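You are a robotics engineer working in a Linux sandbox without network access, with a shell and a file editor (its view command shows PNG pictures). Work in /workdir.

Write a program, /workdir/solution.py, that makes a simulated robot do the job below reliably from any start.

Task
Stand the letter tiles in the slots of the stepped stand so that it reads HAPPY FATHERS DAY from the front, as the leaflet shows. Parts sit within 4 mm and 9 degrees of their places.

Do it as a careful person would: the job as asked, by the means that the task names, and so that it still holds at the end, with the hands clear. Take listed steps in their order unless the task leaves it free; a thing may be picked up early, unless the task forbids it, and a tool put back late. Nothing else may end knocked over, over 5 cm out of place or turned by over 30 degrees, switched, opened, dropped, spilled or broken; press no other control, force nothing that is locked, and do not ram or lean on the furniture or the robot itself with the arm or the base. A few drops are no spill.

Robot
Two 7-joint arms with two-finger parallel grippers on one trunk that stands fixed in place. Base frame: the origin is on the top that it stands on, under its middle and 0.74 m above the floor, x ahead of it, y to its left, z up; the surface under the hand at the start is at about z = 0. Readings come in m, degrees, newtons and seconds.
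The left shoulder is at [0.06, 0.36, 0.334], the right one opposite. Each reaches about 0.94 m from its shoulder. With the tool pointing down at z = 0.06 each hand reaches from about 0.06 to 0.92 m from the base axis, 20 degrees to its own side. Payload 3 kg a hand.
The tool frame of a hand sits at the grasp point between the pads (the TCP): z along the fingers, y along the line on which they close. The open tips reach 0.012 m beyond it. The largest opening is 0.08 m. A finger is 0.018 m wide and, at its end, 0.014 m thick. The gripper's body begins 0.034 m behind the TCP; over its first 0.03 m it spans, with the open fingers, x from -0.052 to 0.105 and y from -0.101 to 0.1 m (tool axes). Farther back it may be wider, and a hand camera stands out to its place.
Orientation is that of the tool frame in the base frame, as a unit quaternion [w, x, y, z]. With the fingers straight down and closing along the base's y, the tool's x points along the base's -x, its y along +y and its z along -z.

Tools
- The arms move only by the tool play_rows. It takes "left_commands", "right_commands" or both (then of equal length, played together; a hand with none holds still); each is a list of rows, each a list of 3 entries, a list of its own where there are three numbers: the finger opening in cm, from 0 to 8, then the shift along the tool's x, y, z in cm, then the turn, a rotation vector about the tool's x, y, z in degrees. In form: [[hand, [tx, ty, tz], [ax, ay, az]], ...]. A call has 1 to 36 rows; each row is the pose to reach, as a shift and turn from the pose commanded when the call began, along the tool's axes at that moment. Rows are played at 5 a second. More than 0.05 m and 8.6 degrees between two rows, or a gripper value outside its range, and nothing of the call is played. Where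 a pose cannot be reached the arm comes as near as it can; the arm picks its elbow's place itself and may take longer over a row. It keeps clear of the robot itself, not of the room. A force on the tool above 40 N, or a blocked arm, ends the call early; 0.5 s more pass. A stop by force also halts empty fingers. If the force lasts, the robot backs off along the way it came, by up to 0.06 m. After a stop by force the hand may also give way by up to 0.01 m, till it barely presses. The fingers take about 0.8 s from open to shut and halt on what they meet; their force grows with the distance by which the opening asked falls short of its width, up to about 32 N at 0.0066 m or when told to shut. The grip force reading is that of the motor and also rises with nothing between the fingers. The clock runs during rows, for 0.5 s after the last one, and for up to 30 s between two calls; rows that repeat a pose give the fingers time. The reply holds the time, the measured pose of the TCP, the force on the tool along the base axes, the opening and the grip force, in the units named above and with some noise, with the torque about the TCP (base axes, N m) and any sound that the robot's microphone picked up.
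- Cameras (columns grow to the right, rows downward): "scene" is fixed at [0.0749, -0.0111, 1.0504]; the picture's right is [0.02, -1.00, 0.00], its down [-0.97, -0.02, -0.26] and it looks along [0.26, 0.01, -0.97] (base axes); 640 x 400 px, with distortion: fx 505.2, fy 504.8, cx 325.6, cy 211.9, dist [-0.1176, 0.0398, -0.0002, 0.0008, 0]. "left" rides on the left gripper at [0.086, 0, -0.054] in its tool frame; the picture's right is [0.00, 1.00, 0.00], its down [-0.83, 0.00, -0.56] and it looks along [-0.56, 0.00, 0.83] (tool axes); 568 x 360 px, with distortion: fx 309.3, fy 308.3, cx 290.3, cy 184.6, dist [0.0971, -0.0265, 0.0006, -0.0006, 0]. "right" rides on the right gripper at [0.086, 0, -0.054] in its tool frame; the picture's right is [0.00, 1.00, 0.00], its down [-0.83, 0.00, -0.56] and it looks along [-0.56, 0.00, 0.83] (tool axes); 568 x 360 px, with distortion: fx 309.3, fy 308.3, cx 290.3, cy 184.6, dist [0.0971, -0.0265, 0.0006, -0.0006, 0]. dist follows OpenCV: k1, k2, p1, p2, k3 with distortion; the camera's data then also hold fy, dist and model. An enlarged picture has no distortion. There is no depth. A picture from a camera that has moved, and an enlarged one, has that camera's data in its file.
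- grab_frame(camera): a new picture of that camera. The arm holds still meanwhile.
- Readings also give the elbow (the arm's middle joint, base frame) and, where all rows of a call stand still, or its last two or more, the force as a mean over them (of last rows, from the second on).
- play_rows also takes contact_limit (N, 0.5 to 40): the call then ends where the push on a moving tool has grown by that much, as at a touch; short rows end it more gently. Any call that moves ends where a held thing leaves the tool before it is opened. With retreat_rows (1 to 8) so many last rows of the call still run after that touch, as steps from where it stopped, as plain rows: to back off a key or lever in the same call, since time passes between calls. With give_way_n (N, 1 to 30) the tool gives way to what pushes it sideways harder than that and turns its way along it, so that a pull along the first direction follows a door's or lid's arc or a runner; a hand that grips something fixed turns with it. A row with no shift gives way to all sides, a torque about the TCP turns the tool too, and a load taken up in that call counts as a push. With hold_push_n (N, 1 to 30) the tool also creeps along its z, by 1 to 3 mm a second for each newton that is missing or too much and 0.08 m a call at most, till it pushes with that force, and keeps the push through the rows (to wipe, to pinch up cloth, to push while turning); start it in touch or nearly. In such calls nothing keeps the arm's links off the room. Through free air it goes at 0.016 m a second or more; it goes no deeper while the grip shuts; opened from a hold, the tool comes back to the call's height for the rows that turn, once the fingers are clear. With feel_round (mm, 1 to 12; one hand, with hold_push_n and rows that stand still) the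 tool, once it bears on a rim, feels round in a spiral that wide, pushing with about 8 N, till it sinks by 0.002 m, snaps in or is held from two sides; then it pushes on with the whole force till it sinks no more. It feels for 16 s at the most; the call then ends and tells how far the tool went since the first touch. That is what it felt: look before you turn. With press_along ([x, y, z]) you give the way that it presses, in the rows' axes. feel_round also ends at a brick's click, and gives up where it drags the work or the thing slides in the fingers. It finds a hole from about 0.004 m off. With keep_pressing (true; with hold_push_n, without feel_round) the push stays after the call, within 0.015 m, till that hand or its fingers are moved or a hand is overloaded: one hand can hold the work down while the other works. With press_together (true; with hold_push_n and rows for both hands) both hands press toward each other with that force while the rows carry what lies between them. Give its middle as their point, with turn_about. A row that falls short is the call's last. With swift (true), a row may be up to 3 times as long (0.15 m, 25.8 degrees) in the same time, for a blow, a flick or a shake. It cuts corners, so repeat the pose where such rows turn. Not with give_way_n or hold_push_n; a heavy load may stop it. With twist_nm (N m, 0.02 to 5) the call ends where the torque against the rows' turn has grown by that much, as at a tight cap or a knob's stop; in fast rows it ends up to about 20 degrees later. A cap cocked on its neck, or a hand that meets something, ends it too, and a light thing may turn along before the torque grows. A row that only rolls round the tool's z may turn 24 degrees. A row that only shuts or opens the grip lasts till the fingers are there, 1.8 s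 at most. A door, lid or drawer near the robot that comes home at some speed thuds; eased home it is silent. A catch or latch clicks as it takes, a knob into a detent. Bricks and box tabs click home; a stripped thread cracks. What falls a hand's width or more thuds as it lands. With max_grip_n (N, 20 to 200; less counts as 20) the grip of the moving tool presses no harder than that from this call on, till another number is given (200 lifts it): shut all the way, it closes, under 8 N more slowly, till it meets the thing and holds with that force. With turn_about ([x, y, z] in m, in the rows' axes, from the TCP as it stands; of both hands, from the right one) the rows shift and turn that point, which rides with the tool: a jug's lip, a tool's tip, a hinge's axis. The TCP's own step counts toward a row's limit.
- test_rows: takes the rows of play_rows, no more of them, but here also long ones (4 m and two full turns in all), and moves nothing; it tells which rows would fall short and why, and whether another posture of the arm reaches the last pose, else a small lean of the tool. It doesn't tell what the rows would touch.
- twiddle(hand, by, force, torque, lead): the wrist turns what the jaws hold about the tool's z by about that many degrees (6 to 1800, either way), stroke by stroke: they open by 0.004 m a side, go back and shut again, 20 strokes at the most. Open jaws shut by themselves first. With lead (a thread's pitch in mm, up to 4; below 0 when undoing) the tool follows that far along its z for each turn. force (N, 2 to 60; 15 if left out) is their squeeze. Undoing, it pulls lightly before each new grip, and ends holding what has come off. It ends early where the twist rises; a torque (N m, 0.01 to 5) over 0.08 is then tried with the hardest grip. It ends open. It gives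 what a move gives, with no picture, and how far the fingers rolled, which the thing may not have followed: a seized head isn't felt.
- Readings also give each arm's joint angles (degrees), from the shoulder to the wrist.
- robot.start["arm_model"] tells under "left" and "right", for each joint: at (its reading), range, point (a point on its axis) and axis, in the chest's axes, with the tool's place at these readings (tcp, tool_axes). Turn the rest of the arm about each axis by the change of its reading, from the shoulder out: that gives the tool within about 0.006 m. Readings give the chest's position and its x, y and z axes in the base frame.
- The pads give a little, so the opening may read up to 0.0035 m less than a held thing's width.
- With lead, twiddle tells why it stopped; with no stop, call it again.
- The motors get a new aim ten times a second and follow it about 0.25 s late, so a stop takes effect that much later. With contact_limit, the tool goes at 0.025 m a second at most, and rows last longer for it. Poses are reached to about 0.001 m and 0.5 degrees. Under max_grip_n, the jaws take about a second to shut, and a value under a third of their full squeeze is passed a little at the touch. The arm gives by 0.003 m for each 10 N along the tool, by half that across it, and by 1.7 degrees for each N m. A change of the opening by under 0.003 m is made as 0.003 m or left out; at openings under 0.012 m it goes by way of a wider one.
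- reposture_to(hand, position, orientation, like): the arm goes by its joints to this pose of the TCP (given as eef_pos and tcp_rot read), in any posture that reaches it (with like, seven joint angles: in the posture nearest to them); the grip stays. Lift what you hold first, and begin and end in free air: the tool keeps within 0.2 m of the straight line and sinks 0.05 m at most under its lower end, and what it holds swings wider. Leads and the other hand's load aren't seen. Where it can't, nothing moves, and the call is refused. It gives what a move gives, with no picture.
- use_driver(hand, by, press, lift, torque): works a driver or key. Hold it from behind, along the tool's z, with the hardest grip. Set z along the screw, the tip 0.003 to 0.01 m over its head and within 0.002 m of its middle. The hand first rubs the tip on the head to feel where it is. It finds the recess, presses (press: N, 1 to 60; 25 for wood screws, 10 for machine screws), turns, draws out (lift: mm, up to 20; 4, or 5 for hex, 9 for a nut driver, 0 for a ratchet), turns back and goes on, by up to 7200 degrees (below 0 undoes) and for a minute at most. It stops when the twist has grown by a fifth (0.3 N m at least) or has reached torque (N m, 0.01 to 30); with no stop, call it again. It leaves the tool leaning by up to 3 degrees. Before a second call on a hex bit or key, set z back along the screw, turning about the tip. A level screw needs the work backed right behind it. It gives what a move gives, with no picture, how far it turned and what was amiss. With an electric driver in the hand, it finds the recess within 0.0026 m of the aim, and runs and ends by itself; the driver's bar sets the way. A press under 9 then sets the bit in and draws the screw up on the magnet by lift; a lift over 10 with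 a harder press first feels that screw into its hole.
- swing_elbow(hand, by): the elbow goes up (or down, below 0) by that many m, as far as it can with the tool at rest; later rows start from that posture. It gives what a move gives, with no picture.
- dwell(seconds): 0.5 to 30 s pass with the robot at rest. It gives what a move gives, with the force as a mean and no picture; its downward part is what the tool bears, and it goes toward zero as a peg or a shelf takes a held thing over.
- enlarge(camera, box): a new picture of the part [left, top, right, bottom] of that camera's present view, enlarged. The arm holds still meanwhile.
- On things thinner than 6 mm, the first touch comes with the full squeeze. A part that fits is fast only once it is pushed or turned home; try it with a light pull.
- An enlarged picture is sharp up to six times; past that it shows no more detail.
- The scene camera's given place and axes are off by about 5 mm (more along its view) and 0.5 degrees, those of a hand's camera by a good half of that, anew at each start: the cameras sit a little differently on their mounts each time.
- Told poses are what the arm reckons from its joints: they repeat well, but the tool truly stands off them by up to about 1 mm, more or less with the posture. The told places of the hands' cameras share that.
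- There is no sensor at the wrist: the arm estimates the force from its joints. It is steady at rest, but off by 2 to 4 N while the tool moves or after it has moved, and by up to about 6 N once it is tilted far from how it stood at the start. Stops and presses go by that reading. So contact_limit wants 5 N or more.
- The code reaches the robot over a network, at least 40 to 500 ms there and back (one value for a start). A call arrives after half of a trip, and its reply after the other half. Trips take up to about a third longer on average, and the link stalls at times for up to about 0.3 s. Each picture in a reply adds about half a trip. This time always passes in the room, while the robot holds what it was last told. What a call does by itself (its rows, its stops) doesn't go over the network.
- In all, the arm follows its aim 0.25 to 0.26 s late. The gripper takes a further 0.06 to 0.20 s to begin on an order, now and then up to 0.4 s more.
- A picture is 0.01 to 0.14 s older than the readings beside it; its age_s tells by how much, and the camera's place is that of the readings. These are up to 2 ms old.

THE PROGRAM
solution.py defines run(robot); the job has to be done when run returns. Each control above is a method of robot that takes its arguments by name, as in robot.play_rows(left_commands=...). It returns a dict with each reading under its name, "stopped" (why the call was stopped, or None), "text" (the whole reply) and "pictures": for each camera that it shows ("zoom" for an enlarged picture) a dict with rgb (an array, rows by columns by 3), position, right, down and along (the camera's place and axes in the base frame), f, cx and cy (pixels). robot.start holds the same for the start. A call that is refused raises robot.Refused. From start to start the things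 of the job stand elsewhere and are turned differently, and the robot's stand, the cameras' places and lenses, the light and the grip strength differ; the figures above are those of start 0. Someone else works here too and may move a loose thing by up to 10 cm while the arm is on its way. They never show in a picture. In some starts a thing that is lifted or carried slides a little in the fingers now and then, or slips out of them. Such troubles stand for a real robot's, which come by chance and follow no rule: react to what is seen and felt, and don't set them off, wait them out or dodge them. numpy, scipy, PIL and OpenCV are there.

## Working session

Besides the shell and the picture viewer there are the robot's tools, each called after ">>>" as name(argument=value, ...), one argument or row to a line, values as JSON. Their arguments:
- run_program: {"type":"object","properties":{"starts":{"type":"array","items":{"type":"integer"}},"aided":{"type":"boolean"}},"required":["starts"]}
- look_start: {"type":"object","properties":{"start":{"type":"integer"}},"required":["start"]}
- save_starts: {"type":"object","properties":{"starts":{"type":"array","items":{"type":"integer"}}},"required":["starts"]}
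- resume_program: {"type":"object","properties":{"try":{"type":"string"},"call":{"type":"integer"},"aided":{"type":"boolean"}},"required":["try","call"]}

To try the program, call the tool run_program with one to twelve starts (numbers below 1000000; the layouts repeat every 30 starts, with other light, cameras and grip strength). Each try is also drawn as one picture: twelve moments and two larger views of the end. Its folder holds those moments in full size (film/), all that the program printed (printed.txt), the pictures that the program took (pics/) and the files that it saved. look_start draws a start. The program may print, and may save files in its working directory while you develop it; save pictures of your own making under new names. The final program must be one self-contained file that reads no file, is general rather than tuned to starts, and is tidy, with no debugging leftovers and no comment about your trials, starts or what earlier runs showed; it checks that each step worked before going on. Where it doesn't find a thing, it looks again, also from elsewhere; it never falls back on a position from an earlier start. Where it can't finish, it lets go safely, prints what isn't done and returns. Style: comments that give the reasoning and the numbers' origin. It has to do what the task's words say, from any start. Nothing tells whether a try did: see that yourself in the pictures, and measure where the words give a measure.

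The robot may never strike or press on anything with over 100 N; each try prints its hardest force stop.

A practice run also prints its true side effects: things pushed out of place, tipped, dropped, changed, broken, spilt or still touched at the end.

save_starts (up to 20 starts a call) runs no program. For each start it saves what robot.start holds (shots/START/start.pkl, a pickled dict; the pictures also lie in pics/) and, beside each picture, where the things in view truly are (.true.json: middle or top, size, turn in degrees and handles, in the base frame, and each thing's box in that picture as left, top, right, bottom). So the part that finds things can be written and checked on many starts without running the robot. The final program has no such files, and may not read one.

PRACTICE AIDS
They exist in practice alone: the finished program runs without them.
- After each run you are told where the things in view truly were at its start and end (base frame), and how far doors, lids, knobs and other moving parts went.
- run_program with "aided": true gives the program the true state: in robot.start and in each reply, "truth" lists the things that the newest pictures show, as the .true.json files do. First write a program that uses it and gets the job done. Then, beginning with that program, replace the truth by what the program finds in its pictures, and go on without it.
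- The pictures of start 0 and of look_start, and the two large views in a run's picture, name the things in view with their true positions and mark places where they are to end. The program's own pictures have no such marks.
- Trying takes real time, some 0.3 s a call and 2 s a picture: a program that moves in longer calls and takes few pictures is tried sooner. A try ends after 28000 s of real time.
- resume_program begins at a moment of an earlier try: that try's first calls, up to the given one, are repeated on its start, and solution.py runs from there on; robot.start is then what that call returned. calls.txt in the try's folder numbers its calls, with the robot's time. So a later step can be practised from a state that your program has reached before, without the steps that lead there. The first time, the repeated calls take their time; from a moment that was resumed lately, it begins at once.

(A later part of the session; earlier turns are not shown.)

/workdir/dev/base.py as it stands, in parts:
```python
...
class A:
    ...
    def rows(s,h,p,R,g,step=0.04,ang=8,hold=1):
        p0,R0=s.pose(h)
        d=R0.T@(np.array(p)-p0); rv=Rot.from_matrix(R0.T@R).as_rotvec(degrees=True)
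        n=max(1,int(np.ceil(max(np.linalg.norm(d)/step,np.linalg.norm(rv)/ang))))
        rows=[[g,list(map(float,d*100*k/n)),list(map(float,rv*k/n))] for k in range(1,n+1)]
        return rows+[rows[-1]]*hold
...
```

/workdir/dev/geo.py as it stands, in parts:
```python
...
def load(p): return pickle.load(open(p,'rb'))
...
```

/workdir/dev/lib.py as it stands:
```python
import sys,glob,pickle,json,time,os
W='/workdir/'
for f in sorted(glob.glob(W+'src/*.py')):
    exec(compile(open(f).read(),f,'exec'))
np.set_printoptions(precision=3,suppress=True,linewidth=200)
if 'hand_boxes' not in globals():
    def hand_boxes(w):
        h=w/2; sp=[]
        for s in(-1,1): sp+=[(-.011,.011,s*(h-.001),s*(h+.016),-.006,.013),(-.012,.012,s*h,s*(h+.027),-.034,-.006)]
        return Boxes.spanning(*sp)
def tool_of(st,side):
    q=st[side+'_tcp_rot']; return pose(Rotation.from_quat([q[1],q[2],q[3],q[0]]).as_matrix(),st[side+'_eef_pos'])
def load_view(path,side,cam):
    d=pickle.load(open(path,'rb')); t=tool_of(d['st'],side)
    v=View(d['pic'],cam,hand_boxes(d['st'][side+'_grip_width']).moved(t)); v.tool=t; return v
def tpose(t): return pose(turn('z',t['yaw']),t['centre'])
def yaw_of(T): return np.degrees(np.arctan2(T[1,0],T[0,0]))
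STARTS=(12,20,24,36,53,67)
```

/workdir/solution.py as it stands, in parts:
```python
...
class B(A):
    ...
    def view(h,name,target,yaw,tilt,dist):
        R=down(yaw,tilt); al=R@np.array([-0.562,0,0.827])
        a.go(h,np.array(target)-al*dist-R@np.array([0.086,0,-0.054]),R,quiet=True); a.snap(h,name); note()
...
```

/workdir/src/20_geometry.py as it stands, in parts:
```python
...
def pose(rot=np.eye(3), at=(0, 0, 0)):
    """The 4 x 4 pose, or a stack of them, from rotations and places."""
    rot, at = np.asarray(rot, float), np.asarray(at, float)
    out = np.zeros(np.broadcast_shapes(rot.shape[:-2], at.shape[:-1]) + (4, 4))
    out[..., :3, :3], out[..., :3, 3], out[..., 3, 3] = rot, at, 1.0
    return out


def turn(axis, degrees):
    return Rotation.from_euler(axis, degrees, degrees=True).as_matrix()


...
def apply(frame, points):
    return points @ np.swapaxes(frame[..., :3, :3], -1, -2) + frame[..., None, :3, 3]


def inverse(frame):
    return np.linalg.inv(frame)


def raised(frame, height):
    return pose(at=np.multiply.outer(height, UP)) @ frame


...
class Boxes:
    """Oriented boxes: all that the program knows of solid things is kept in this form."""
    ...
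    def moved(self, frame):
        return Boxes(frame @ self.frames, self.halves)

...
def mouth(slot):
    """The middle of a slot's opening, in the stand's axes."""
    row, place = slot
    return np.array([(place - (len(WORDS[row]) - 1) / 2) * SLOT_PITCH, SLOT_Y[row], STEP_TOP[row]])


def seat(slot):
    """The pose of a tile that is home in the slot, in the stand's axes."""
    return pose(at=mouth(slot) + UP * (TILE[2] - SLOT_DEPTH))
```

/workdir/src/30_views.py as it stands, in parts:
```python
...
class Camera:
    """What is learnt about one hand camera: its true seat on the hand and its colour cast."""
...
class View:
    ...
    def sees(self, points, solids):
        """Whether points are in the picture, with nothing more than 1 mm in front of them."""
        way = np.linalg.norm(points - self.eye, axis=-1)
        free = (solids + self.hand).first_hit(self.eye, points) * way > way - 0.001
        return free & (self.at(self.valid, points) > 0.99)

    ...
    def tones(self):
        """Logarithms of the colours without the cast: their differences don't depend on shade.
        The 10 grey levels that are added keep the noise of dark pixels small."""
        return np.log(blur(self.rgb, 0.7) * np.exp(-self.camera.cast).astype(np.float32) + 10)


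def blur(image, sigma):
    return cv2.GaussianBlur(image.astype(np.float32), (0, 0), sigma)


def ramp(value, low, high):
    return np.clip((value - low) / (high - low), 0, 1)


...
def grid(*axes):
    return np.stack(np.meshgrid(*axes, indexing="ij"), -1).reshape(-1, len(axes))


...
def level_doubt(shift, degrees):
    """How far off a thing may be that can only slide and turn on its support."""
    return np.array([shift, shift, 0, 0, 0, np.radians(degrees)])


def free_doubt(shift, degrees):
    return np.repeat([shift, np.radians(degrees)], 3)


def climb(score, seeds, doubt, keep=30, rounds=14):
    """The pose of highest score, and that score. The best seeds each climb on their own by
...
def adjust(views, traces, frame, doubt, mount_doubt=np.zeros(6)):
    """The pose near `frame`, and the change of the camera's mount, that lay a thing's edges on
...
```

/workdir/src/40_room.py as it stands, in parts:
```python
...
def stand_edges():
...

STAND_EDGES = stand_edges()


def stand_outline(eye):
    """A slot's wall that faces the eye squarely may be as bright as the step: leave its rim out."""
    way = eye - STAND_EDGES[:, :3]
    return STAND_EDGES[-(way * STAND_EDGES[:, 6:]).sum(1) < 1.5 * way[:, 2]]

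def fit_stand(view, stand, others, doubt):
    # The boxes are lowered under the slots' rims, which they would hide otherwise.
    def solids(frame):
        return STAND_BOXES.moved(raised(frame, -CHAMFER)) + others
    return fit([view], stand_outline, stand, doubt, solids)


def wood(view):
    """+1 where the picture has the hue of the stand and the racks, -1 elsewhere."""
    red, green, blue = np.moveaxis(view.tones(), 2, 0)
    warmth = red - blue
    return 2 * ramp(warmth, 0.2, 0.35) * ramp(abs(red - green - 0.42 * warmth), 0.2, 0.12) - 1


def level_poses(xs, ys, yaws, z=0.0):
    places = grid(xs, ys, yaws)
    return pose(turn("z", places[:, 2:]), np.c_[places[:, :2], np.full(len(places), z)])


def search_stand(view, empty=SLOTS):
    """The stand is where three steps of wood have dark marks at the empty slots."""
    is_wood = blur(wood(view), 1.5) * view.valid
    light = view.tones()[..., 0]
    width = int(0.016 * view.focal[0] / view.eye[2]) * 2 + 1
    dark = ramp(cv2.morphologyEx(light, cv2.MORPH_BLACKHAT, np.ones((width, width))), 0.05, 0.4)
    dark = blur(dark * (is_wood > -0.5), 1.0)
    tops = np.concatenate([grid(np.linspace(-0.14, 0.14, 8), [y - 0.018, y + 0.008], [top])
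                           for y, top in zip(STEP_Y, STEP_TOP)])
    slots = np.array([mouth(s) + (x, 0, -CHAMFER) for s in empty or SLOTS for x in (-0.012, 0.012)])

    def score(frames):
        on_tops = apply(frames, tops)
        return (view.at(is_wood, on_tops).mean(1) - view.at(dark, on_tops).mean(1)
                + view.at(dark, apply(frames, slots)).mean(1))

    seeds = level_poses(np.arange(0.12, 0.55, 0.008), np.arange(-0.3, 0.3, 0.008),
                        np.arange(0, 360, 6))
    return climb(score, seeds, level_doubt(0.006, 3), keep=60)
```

```bash
cd /workdir/dev && cat > t_col.py <<'E'
from lib import *
cal=pickle.load(open('cal.pkl','rb'))
for s in STARTS:
    tr=json.load(open(W+f'runs/010_start{s}/truth.json'))['start']; S=tpose(tr[0]); S[2,3]=0
    tops=np.concatenate([grid(np.linspace(-0.13, 0.13, 12), [y - 0.018, y + 0.004], [top]) for y, top in zip(STEP_Y, STEP_TOP)])
    for side in('right','left'):
        cam=Camera(); line=f'{s} {side[0]}'
        for n in('top','c0','c2'):
            v=load_view(W+f'runs/010_start{s}/{side}_{n}.pkl',side,cam)
            w=np.median(v.at(v.rgb,apply(S,tops)),0); m=np.median(v.rgb.reshape(-1,3),0)
            l=np.log(w);k=np.log(m)
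            line+=' | wood %3.0f %5.2f %5.2f med %3.0f %5.2f %5.2f'%(w[1],l[0]-l[1],l[2]-l[1],m[1],k[0]-k[1],k[2]-k[1])
        print(line)
E
python3 t_col.py
```

```text
12 r | wood 189  0.16 -0.27 med 179  0.03 -0.07 | wood 163  0.19 -0.30 med 175  0.06 -0.14 | wood 159  0.19 -0.32 med 160  0.05 -0.10
12 l | wood 150  0.15 -0.23 med 151  0.00 -0.04 | wood 132  0.17 -0.30 med 146  0.01 -0.10 | wood 159  0.15 -0.26 med 158  0.02 -0.09
20 r | wood 156  0.18 -0.32 med 147  0.02 -0.13 | wood 129  0.21 -0.38 med 137  0.05 -0.17 | wood 131  0.21 -0.37 med 134  0.05 -0.15
20 l | wood  86  0.20 -0.32 med 107  0.05 -0.12 | wood 100  0.24 -0.40 med 105  0.08 -0.15 | wood 117  0.23 -0.37 med 124  0.06 -0.15
24 r | wood 146  0.19 -0.28 med 138  0.09 -0.11 | wood 123  0.24 -0.29 med 144  0.08 -0.10 | wood 140  0.21 -0.31 med 143  0.11 -0.15
24 l | wood 161  0.17 -0.27 med 162  0.04 -0.09 | wood 128  0.21 -0.29 med 153  0.05 -0.18 | wood 152  0.20 -0.29 med 161  0.02 -0.06
36 r | wood 120  0.22 -0.32 med 116  0.07 -0.11 | wood 108  0.25 -0.37 med 128  0.05 -0.13 | wood 113  0.24 -0.34 med 121  0.09 -0.15
36 l | wood 126  0.21 -0.35 med 125  0.04 -0.12 | wood 109  0.24 -0.41 med 111  0.09 -0.18 | wood 110  0.24 -0.37 med 118  0.05 -0.16
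53 r | wood 179  0.13 -0.20 med 142  0.06 -0.09 | wood 140  0.19 -0.32 med 145  0.03 -0.06 | wood 137  0.19 -0.29 med 148  0.05 -0.08
53 l | wood 146  0.15 -0.25 med 141  0.02 -0.08 | wood 157  0.16 -0.31 med 164  0.04 -0.09 | wood 151  0.17 -0.30 med 163  0.00 -0.11
67 r | wood 111  0.25 -0.32 med 111  0.07 -0.09 | wood 108  0.27 -0.34 med 117  0.10 -0.10 | wood 112  0.25 -0.33 med 118  0.12 -0.16
67 l | wood 113  0.22 -0.34 med 116  0.03 -0.08 | wood 107  0.23 -0.35 med 106  0.13 -0.19 | wood 106  0.22 -0.35 med 104  0.08 -0.15
```

```bash
cd /workdir/dev && cat > t_col.py <<'E'
from lib import *
import matplotlib; matplotlib.use('Agg'); import matplotlib.pyplot as plt
fig,ax=plt.subplots(1,2,figsize=(17,8))
cols=dict(H='r',A='gold',P='b',Y='g',F='purple',T='orange',E='teal',R='hotpink',S='k',D='gray')
cal=pickle.load(open('cal.pkl','rb')); rows=[]
for s in STARTS:
    tr=json.load(open(W+f'runs/010_start{s}/truth.json'))['start']; S=tpose(tr[0]); S[2,3]=0
    tops=np.concatenate([grid(np.linspace(-0.13, 0.13, 12), [y - 0.018, y + 0.004], [top]) for y, top in zip(STEP_Y, STEP_TOP)])
    tiles=[t for t in tr if 'tile' in t['name']]
    if s==12: print([t['name'] for t in tiles])
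    for side in('right','left'):
        cam=Camera(); v=load_view(W+f'runs/010_start{s}/{side}_top.pkl',side,cam)
        l=v.tones().reshape(-1,3); cam.cast=np.median(l-l[:,1:2],0); print(s,side,cam.cast)
        if (s,side) in((24,'right'),(53,'right'),(53,'left'),(24,'left'),(20,'left')): continue
        cam.mount=cal[s,side][0]
        for n in('c0','c1','c2','r0','r1'):
            v=load_view(W+f'runs/010_start{s}/{side}_{n}.pkl',side,cam); L=v.tones(); ref=np.median(L[...,1])
            def put(P,c,m):
                P=P[v.sees(P,Boxes())]
                if len(P)<3: return
                w=np.median(v.at(L,P),0); ax[0].plot(w[0]-w[1],w[2]-w[1],m,color=c,ms=4); ax[1].plot(w[1]-ref,np.hypot(w[0]-w[1],w[2]-w[1]),m,color=c,ms=4); return w
            put(apply(S,tops),'brown','x')
            for t in tiles:
                T=tpose(t); c=[k for k in t['name'].split() if k in cols][0]
                w=put(apply(T,grid([-.01,-.005,0,.005,.01],[0],[.022])),cols[c],'o')
                if w is not None: rows.append((c,'top',*(w-ref)))
                e=apply(inverse(T),v.eye[None])[0]
                if abs(e[1])>.3*np.linalg.norm(e):
                    w=put(apply(T,grid([-.013,-.012,.012,.013],[.004*np.sign(e[1])],[-.005,0,.01,.018])),cols[c],'+')
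                    if w is not None: rows.append((c,'face',*(w-ref)))
plt.savefig('../pics/m.png',dpi=80)
for c in cols:
    for k in('top','face'):
        a=np.array([r[2:] for r in rows if r[:2]==(c,k)]); ch=a[:,[0,2]]-a[:,1:2]
        print(c,k,len(a),'hue',np.percentile(np.degrees(np.arctan2(ch[:,1],ch[:,0])),[5,50,95]).round(0),'sat',np.percentile(np.hypot(*ch.T),[5,50,95]).round(2),'G',np.percentile(a[:,1],[5,50,95]).round(2))
E
python3 t_col.py
```

```text
Traceback (most recent call last):
  File "/workdir/dev/t_col.py", line 2, in <module>
    import matplotlib; matplotlib.use('Agg'); import matplotlib.pyplot as plt
    ^^^^^^^^^^^^^^^^^
ModuleNotFoundError: No module named 'matplotlib'
```

View /workdir/pics/m.png

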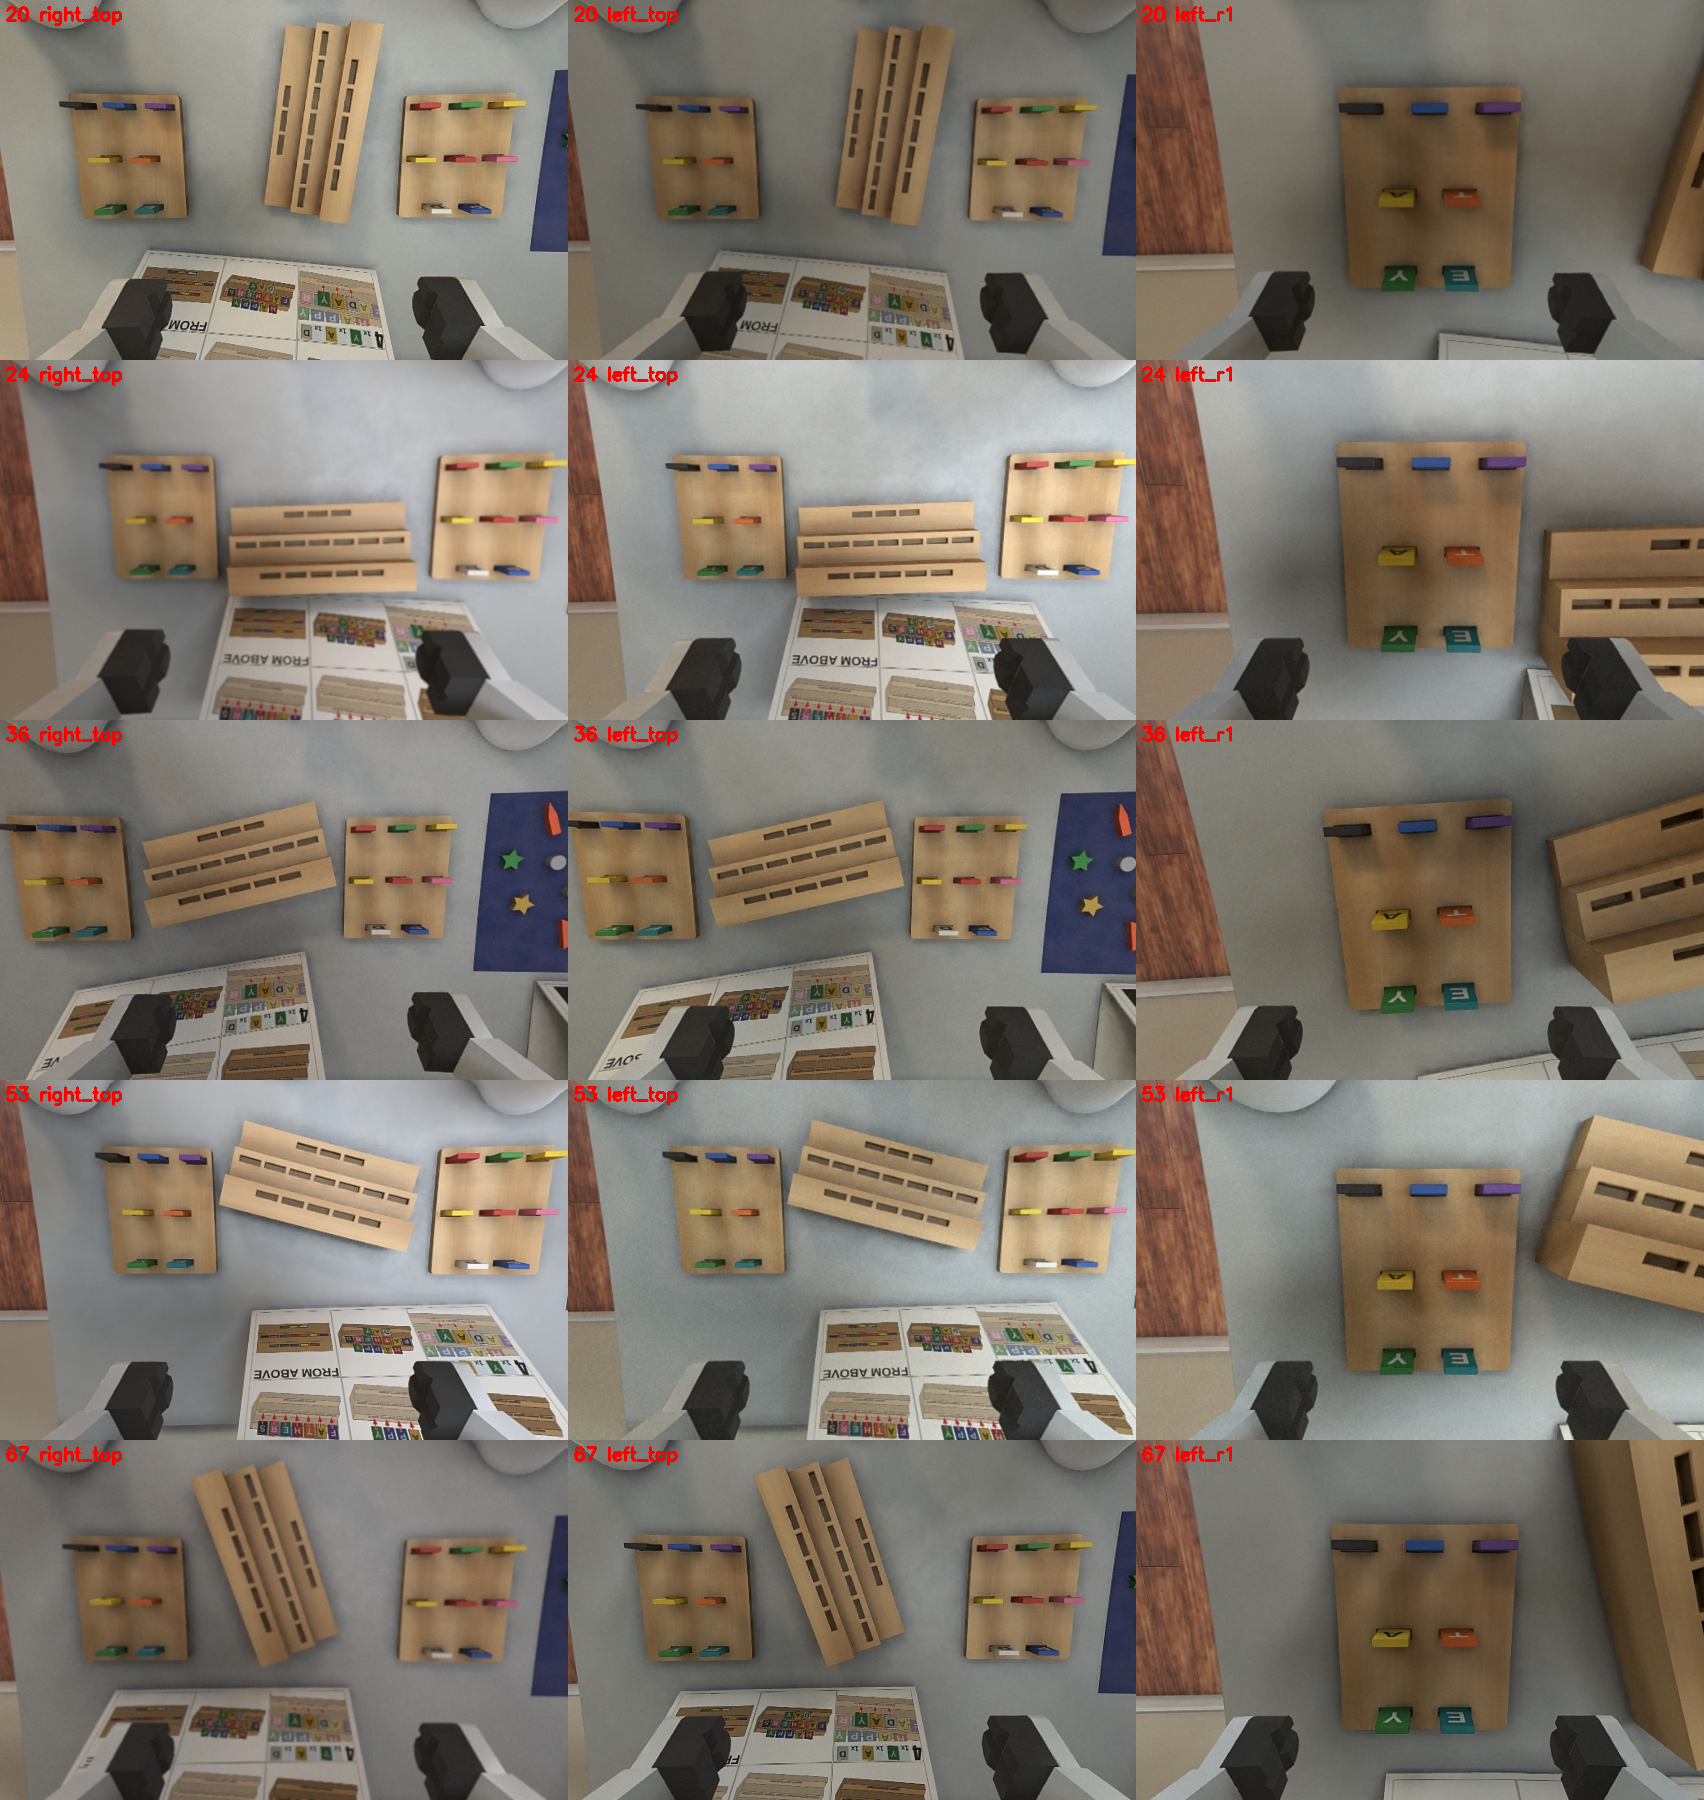

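```bash
cd /workdir && python3 - <<'E'
import re
p='src/40_room.py'; s=open(p).read()
a=s.index('def fit_stand'); b=s.index('def wood(view)')
s=s[:a]+s[b:]
a=s.index('def search_stand')
s=s[:a]+'''def find_stand(view, others, filled=(), near=None, doubt=level_doubt(0.004, 2)):
    """The stand's pose in one view, the share of its edges that agree, and their traces. It is
    where three steps of wood have dark marks at the empty slots: anywhere, or near a guess."""
    is_wood = blur(wood(view), 1.5) * view.valid
    width = int(0.016 * view.focal[0] / view.eye[2]) * 2 + 1
    dark = cv2.morphologyEx(view.tones()[..., 0], cv2.MORPH_BLACKHAT, np.ones((width, width)))
    dark = blur(ramp(dark, 0.05, 0.4) * (is_wood > -0.5), 1.0)
    tops = np.concatenate([grid(np.linspace(-0.14, 0.14, 8), [y - 0.018, y + 0.008], [top])
                           for y, top in zip(STEP_Y, STEP_TOP)])
    slots = np.array([mouth(slot) + (x, 0, -CHAMFER) for slot in SLOTS for x in (-0.012, 0.012)])
    empty = np.repeat([slot not in filled for slot in SLOTS], 2)

    def score(frames):
        return (view.at(is_wood - dark, apply(frames, tops)).mean(1)
                + (view.at(dark, apply(frames, slots)) * empty).mean(1))

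    def solids(frame):      # lowered under the slots' rims, which they would hide otherwise
        return STAND_BOXES.moved(raised(frame, -CHAMFER)) + others + seated(filled).moved(frame)

    if near is None:
        seeds = level_poses(np.arange(0.1, 0.55, 0.008), np.arange(-0.3, 0.3, 0.008),
                            np.arange(0, 360, 6))
    else:
        seeds = np.repeat(near[None], 8, 0)
    rough, _ = climb(score, seeds, level_doubt(0.006, 3), keep=60)
    return fit([view], stand_outline, rough, doubt, solids)
'''
s=s.replace('''STAND_EDGES = stand_edges()
''','''STAND_EDGES = stand_edges()


def seated(slots):
    return Boxes([seat(slot) for slot in slots], [TILE] * len(slots))
''')
s=s.replace("ramp(warmth, 0.2, 0.35)","ramp(warmth, 0.15, 0.3)")
open(p,'w').write(s)
E
cat > dev/t_stand.py <<'E'
from lib import *
out={}
for s in STARTS:
    tr=json.load(open(W+f'runs/010_start{s}/truth.json'))['start']; st=tr[0]
    for side in('right','left'):
        cam=Camera(); V={n:load_view(W+f'runs/010_start{s}/{side}_{n}.pkl',side,cam) for n in('top','c0','c1','c2','r0','r1')}
        t0=time.time()
        l=np.log(blur(V['top'].rgb,2)+1).reshape(-1,3); cam.cast=np.median(l-l[:,1:2],0)
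        T,sh,_=find_stand(V['top'],Boxes()); t1=time.time()
        vs=[V[n] for n in('top','c0','c1','c2')]; trs=[]; shs=[]
        for v in vs:
            F,a,t=find_stand(v,Boxes(),near=T,doubt=free_doubt(.005,.5)); trs+=t; shs.append(a)
        T2,M,sh2=adjust(vs,trs,T,level_doubt(.01,2),free_doubt(.004,.4)); cam.mount=M
        print(s,side[0],cam.cast[::2],'share',np.round([sh]+shs+[sh2],2),'err',((T2[:2,3]-st['centre'][:2])*1000).round(1),'%.2f'%(yaw_of(T2)-st['yaw']),'mount',(M[:3,3]*1000).round(1),Rotation.from_matrix(M[:3,:3]).as_rotvec(degrees=True).round(2),'t %.1f %.1f'%(t1-t0,time.time()-t1))
        out[s,side]=(M,cam.cast,T2)
pickle.dump(out,open('cal.pkl','wb'))
E
cd dev && python3 t_stand.py && cat > t_col.py <<'E'
from lib import *
cols='HAPYFTERSD'
cal=pickle.load(open('cal.pkl','rb')); rows=[]
for s in STARTS:
    tr=json.load(open(W+f'runs/010_start{s}/truth.json'))['start']; S=tpose(tr[0]); S[2,3]=0
    tops=np.concatenate([grid(np.linspace(-0.13, 0.13, 12), [y - 0.018, y + 0.004], [top]) for y, top in zip(STEP_Y, STEP_TOP)])
    tiles=[t for t in tr if 'tile' in t['name']]
    if s==12: print([t['name'] for t in tiles])
    for side in('right','left'):
        cam=Camera(); cam.mount,cam.cast,_=cal[s,side]
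        for n in('c0','c1','c2','r0','r1'):
            v=load_view(W+f'runs/010_start{s}/{side}_{n}.pkl',side,cam); L=v.tones(); ref=np.median(L[...,1])
            def put(P,c,k):
                P=P[v.sees(P,STAND_BOXES.moved(S))]
                if len(P)>2: rows.append((c,k,*(np.median(v.at(L,P),0)-ref)))
            put(apply(S,tops),'w','top'); put(apply(S,tops*[1,0,0]+[0,.069,.04]),'w','face')
            for t in tiles:
                T=tpose(t); c=[k for k in t['name'].split() if k in cols][0]
                put(apply(T,grid([-.01,-.005,0,.005,.01],[0],[.022])),c,'top')
                e=apply(inverse(T),v.eye[None])[0]
                if abs(e[1])>.3*np.linalg.norm(e): put(apply(T,grid([-.013,-.012,.012,.013],[.004*np.sign(e[1])],[-.005,0,.01,.018])),c,'face')
for c in cols+'w':
    for k in('top','face'):
        a=np.array([r[2:] for r in rows if r[:2]==(c,k)]); ch=a[:,[0,2]]-a[:,1:2]; q=[3,20,50,80,97]
        print(c,k,len(a),'hue',np.percentile(np.degrees(np.arctan2(ch[:,1],ch[:,0])),q).round(0),'sat',np.percentile(np.hypot(*ch.T),q).round(2),'max',np.percentile(a.max(1),q).round(2))
E
python3 t_col.py
```

```text
12 r [-0.003 -0.022] share [0.9  1.   1.   0.99 1.   1.  ] err [-0.  -0.3] -0.14 mount [-2.2  0.1  7.2] [ 0.13 -0.01 -0.03] t 0.9 0.1
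12 l [-0.024 -0.001] share [1.   1.   1.   0.99 1.   1.  ] err [-0.2 -0. ] -0.10 mount [ 1.8 -0.8  3. ] [0.07 0.27 0.  ] t 0.9 0.1
20 r [ 0.016 -0.082] share [1. 1. 1. 1. 1. 1.] err [-0.3  0.6] -0.07 mount [ 0.1 -0.5  0.5] [-0.28  0.08  0.37] t 0.9 0.1
20 l [ 0.029 -0.085] share [1.   1.   1.   0.99 0.99 1.  ] err [0.5 1.3] 0.18 mount [ 0.   0.6 -2.9] [-0.08 -0.52 -0.23] t 0.9 0.1
24 r [ 0.027 -0.033] share [1.   1.   0.99 0.98 1.   0.99] err [-0.9  1.1] 0.05 mount [-0.3  3.1  2.9] [ 0.05 -0.22 -0.15] t 0.9 0.1
24 l [-0.    -0.029] share [0.98 1.   1.   1.   1.   1.  ] err [-1.   0.5] -0.17 mount [-2.9  1.3  5. ] [-0.16 -0.03  0.18] t 0.9 0.1
36 r [ 0.025 -0.044] share [1. 1. 1. 1. 1. 1.] err [0.1 0.6] 0.83 mount [-2.2  1.  -2.9] [ 0.23  0.34 -0.24] t 0.9 0.1
36 l [ 0.007 -0.069] share [1.   1.   1.   1.   1.   0.99] err [ 0.1 -0.9] 0.40 mount [-0.3 -2.6  3. ] [-0.39  0.17 -0.18] t 0.9 0.1
53 r [ 0.012 -0.02 ] share [1. 1. 1. 1. 1. 1.] err [ 1.1 -0.3] -0.27 mount [ 0.1 -1.5 -1.5] [0.13 0.02 0.09] t 0.9 0.1
53 l [-0.013 -0.046] share [1. 1. 1. 1. 1. 1.] err [ 0.8 -0. ] -0.65 mount [-3.1 -0.5 -1.6] [0.33 0.18 0.47] t 0.9 0.1
67 r [ 0.034 -0.043] share [1.   1.   1.   1.   1.   0.99] err [0.5 0.1] 0.40 mount [-2.4 -1.6  0.1] [ 0.19  0.28 -0.35] t 0.9 0.1
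67 l [ 0.001 -0.054] share [1.   1.   1.   1.   0.99 1.  ] err [0.4 0.5] 0.39 mount [0.  3.2 4.3] [ 0.32  0.31 -0.19] t 0.9 0.1
['letter tile', 'letter tile', 'letter tile', 'letter tile', 'letter tile', 'letter tile', 'letter tile', 'letter tile', 'letter tile', 'letter tile', 'letter tile', 'letter tile', 'letter tile', 'letter tile', 'letter tile']Traceback (most recent call last):
  File "/workdir/dev/t_col.py", line 18, in <module>
    T=tpose(t); c=[k for k in t['name'].split() if k in cols][0]
                  ~~~~~~~~~~~~~~~~~~~~~~~~~~~~~~~~~~~~~~~~~~~^^^
IndexError: list index out of range
```

```bash
cd /workdir/dev && cat >> lib.py <<'E'
STD=[(.25,.218,'H'),(.25,.28,'Y'),(.25,.342,'A'),(.335,.218,'A'),(.335,.28,'H'),(.335,.342,'R'),(.42,.249,'D'),(.42,.311,'P'),(.25,-.208,'F'),(.25,-.27,'P'),(.25,-.332,'S'),(.335,-.239,'T'),(.335,-.301,'A'),(.42,-.239,'E'),(.42,-.301,'Y')]
def lettered(tr):
    tiles=[t for t in tr if 'tile' in t['name']]; P=np.array([t['centre'][:2] for t in tiles]); Q=np.array([q[:2] for q in STD])
    P=P-P.mean(0)+Q.mean(0)
    return [(STD[np.linalg.norm(Q-p,axis=1).argmin()][2],tpose(t)) for p,t in zip(P,tiles)]
E
sed -i "s/for t in tiles:/for c,T in lettered(tr):/; /T=tpose(t); c=/d; /if s==12: print/d" t_col.py && python3 t_col.py
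```

```text
H top 39 hue [-4. -2. -1. -0.  1.] sat [0.76 0.83 0.86 0.89 0.93] max [-0.04  0.04  0.21  0.28  0.34]
H face 13 hue [-22. -17. -13. -11.  -9.] sat [0.76 0.82 0.97 0.99 1.02] max [-0.31 -0.28 -0.23 -0.2  -0.16]
A top 57 hue [-88. -84. -82. -80. -79.] sat [0.76 0.85 0.93 1.03 1.09] max [0.06 0.23 0.39 0.45 0.54]
A face 25 hue [-81. -80. -79. -78. -75.] sat [0.77 1.   1.1  1.24 1.37] max [-0.17 -0.12  0.01  0.11  0.19]
P top 29 hue [121. 123. 124. 126. 127.] sat [0.58 0.62 0.65 0.67 0.72] max [-0.28 -0.07  0.13  0.2   0.27]
P face 18 hue [ 38. 106. 120. 124. 132.] sat [0.15 0.32 0.47 0.51 0.58] max [-0.57 -0.51 -0.44 -0.39 -0.28]
Y top 26 hue [-143. -143. -142. -138. -137.] sat [0.63 0.67 0.72 0.79 0.83] max [-0.4  -0.16 -0.06  0.05  0.11]
Y face 16 hue [-137. -135. -133. -130. -121.] sat [0.65 0.75 0.78 0.82 0.84] max [-0.67 -0.61 -0.51 -0.3  -0.27]
F top 20 hue [58. 60. 62. 63. 64.] sat [0.55 0.63 0.65 0.68 0.74] max [-0.25 -0.15 -0.1   0.03  0.1 ]
F face 3 hue [44. 48. 55. 58. 59.] sat [0.57 0.61 0.67 0.69 0.71] max [-0.98 -0.85 -0.62 -0.45 -0.35]
T top 17 hue [-44. -42. -42. -40. -39.] sat [0.81 0.84 0.86 0.89 0.95] max [0.09 0.12 0.21 0.28 0.34]
T face 15 hue [-47. -47. -45. -44. -43.] sat [0.68 0.89 0.94 1.03 1.05] max [-0.18 -0.09 -0.01  0.05  0.12]
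E top 18 hue [173. 174. 175. 175. 176.] sat [0.66 0.7  0.75 0.77 0.81] max [-0.23 -0.13 -0.06  0.01  0.09]
E face 21 hue [-180. -178. -174.  178.  179.] sat [0.32 0.6  0.71 0.78 0.82] max [-0.72 -0.6  -0.53 -0.39 -0.33]
R top 12 hue [24. 25. 26. 28. 29.] sat [0.54 0.62 0.64 0.66 0.67] max [0.27 0.32 0.37 0.41 0.42]
R face 5 hue [ 3.  7.  9. 11. 11.] sat [0.48 0.48 0.52 0.6  0.63] max [-0.06 -0.02 -0.    0.03  0.07]
S top 13 hue [  1.  26.  61.  97. 110.] sat [0.02 0.02 0.04 0.04 0.05] max [-1.2  -1.1  -0.86 -0.79 -0.71]Traceback (most recent call last):
  File "/workdir/dev/t_col.py", line 22, in <module>
    a=np.array([r[2:] for r in rows if r[:2]==(c,k)]); ch=a[:,[0,2]]-a[:,1:2]; q=[3,20,50,80,97]
                                                          ~^^^^^^^^^
IndexError: too many indices for array: array is 1-dimensional, but 2 were indexed
```

```bash
cd /workdir/dev && sed -i "s/a=np.array(\[r\[2:\] for r in rows if r\[:2\]==(c,k)\]);/a=np.array([r[2:] for r in rows if r[:2]==(c,k)] or [[0,0,0]]);/" t_col.py && python3 t_col.py | tail -4
python3 - <<'E'
from lib import *
ims=[cv2.imread(W+p) for p in ['runs/009_start0/inrack.png','runs/009_start0/hover.png','runs/009_start0/seated.png','runs/009_start0/after.png','runs/006_start0/pre.png','runs/006_start0/hold.png']]
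cv2.imwrite(W+'pics/m.png',np.vstack([np.hstack(ims[:3]),np.hstack(ims[3:])]))
E
```

```text
D top 22 hue [-53. -35.  95. 114. 123.] sat [0.01 0.02 0.03 0.04 0.05] max [0.12 0.29 0.43 0.49 0.52]
D face 23 hue [-55. -53. -51. -49. -47.] sat [0.12 0.14 0.16 0.18 0.2 ] max [-0.16 -0.07  0.01  0.07  0.09]
w top 57 hue [-58. -57. -55. -54. -52.] sat [0.29 0.31 0.33 0.35 0.38] max [0.05 0.13 0.17 0.25 0.34]
w face 7 hue [-58. -56. -55. -54. -52.] sat [0.29 0.31 0.34 0.37 0.41] max [-0.23 -0.22 -0.12 -0.1  -0.04]
```

View /workdir/pics/m.png

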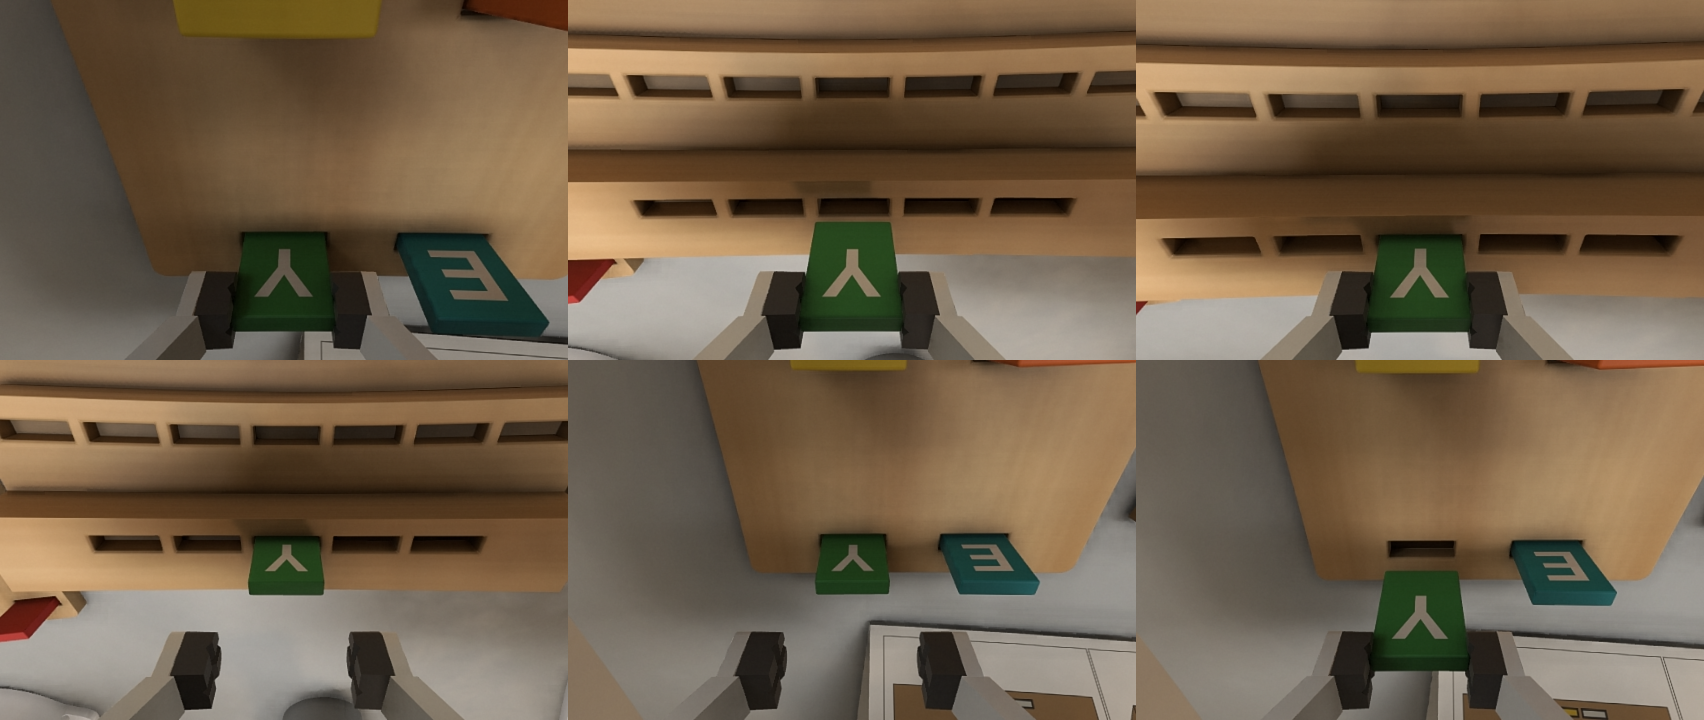

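```bash
cd /workdir/dev && cat > t_dim.py <<'E'
from lib import *
cal=pickle.load(open('cal.pkl','rb'))
def views(s,side,names):
    cam=Camera(); cam.mount,cam.cast,_=cal[s,side]
    return [load_view(W+f'runs/010_start{s}/{side}_{n}.pkl',side,cam) for n in names]
def rect(v,T,us,vs):
    P=grid(vs,us)[:,::-1]; P=apply(T,np.c_[P,np.zeros(len(P))])
    return v.at(v.rgb,P).reshape(len(vs),len(us),3)
ims=[]
for side in('right','left'):
    v=views(12,side,['r1'])[0]
    c=np.array([.335,.28 if side=='right' else -.27,.014])
    im=rect(v,pose(at=c),np.arange(-.13,.13,.0005),np.arange(-.11,.11,.0005))
    g=im[...,0]-im[...,2]
    m=g>35; print(side,'x',(np.nonzero(m[170:200].mean(0)>.5)[0][[0,-1]]*.5-130),'y',np.nonzero(m[:,150:200].mean(1)>.5)[0][[0,-1]]*.5-110)
    ims.append(im)
v=views(20,'right',['leaf'])[0]
L=pose(turn('z',-96),[.618,-.06,0])
for lean,foot in((28,-.0965),):
    T=L@pose(turn('x',90-lean),[0,foot,0])
    ims.append(cv2.resize(rect(v,T,np.arange(-.26,.26,.001),np.arange(-.04,.40,.001)),(520,440)))
cv2.imwrite(W+'pics/m.png',np.hstack(ims)[...,::-1])
for k in range(30):
    for f in glob.glob(W+f'shots/{k}/pics/*scene*.true.json'):
        t=json.load(open(f)); t=t if isinstance(t,list) else list(t.values())[0]
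        print(k,[(x['centre'][:2],x['yaw']) for x in t if x['name']=='leaflet' and x['centre'][1]<.3],end='; ')
E
python3 t_dim.py
```

```text
right x [-104.5   79.5] y [-87.5  86. ]
left x [-104.    77.5] y [-86.5  86.5][ WARN:0@0.346] global loadsave.cpp:1063 imwrite_ Unsupported depth image for selected encoder is fallbacked to CV_8U.
Traceback (most recent call last):
  File "/workdir/dev/t_dim.py", line 26, in <module>
    print(k,[(x['centre'][:2],x['yaw']) for x in t if x['name']=='leaflet' and x['centre'][1]<.3],end='; ')
                                                 ^
TypeError: 'float' object is not iterable
```

View /workdir/pics/m.png

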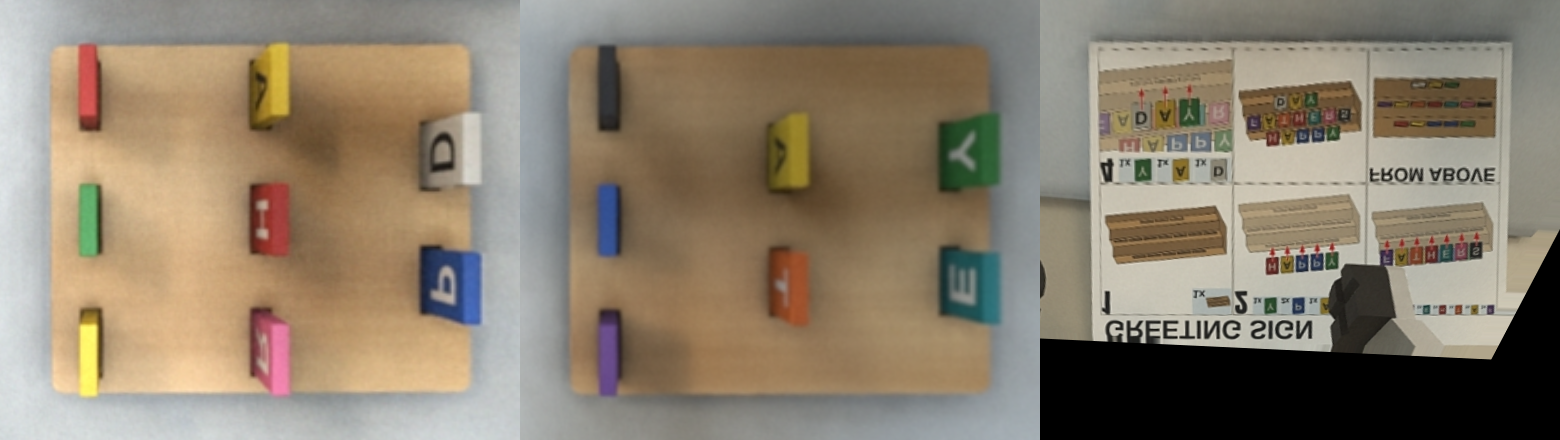

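```bash
cd /workdir && python3 - <<'E'
import glob,json
for k in range(30):
    for f in glob.glob(f'shots/{k}/pics/*scene*.true.json'):
        t=json.load(open(f)); t=[v for v in t.values() if isinstance(v,list) and v and isinstance(v[0],dict)][0]
        print(k,[(*x['centre'][:2],x['yaw']) for x in t if x['name']=='leaflet' and x['centre'][1]<.3],end='; ')
E
```

```text
0 []; 1 []; 2 []; 3 []; 4 []; 5 []; 6 []; 7 []; 8 []; 9 []; 10 []; 11 []; 12 []; 13 []; 14 []; 15 []; 16 []; 17 []; 18 []; 19 []; 20 []; 21 []; 22 []; 23 []; 24 []; 25 []; 26 []; 27 []; 28 []; 29 []; 
```

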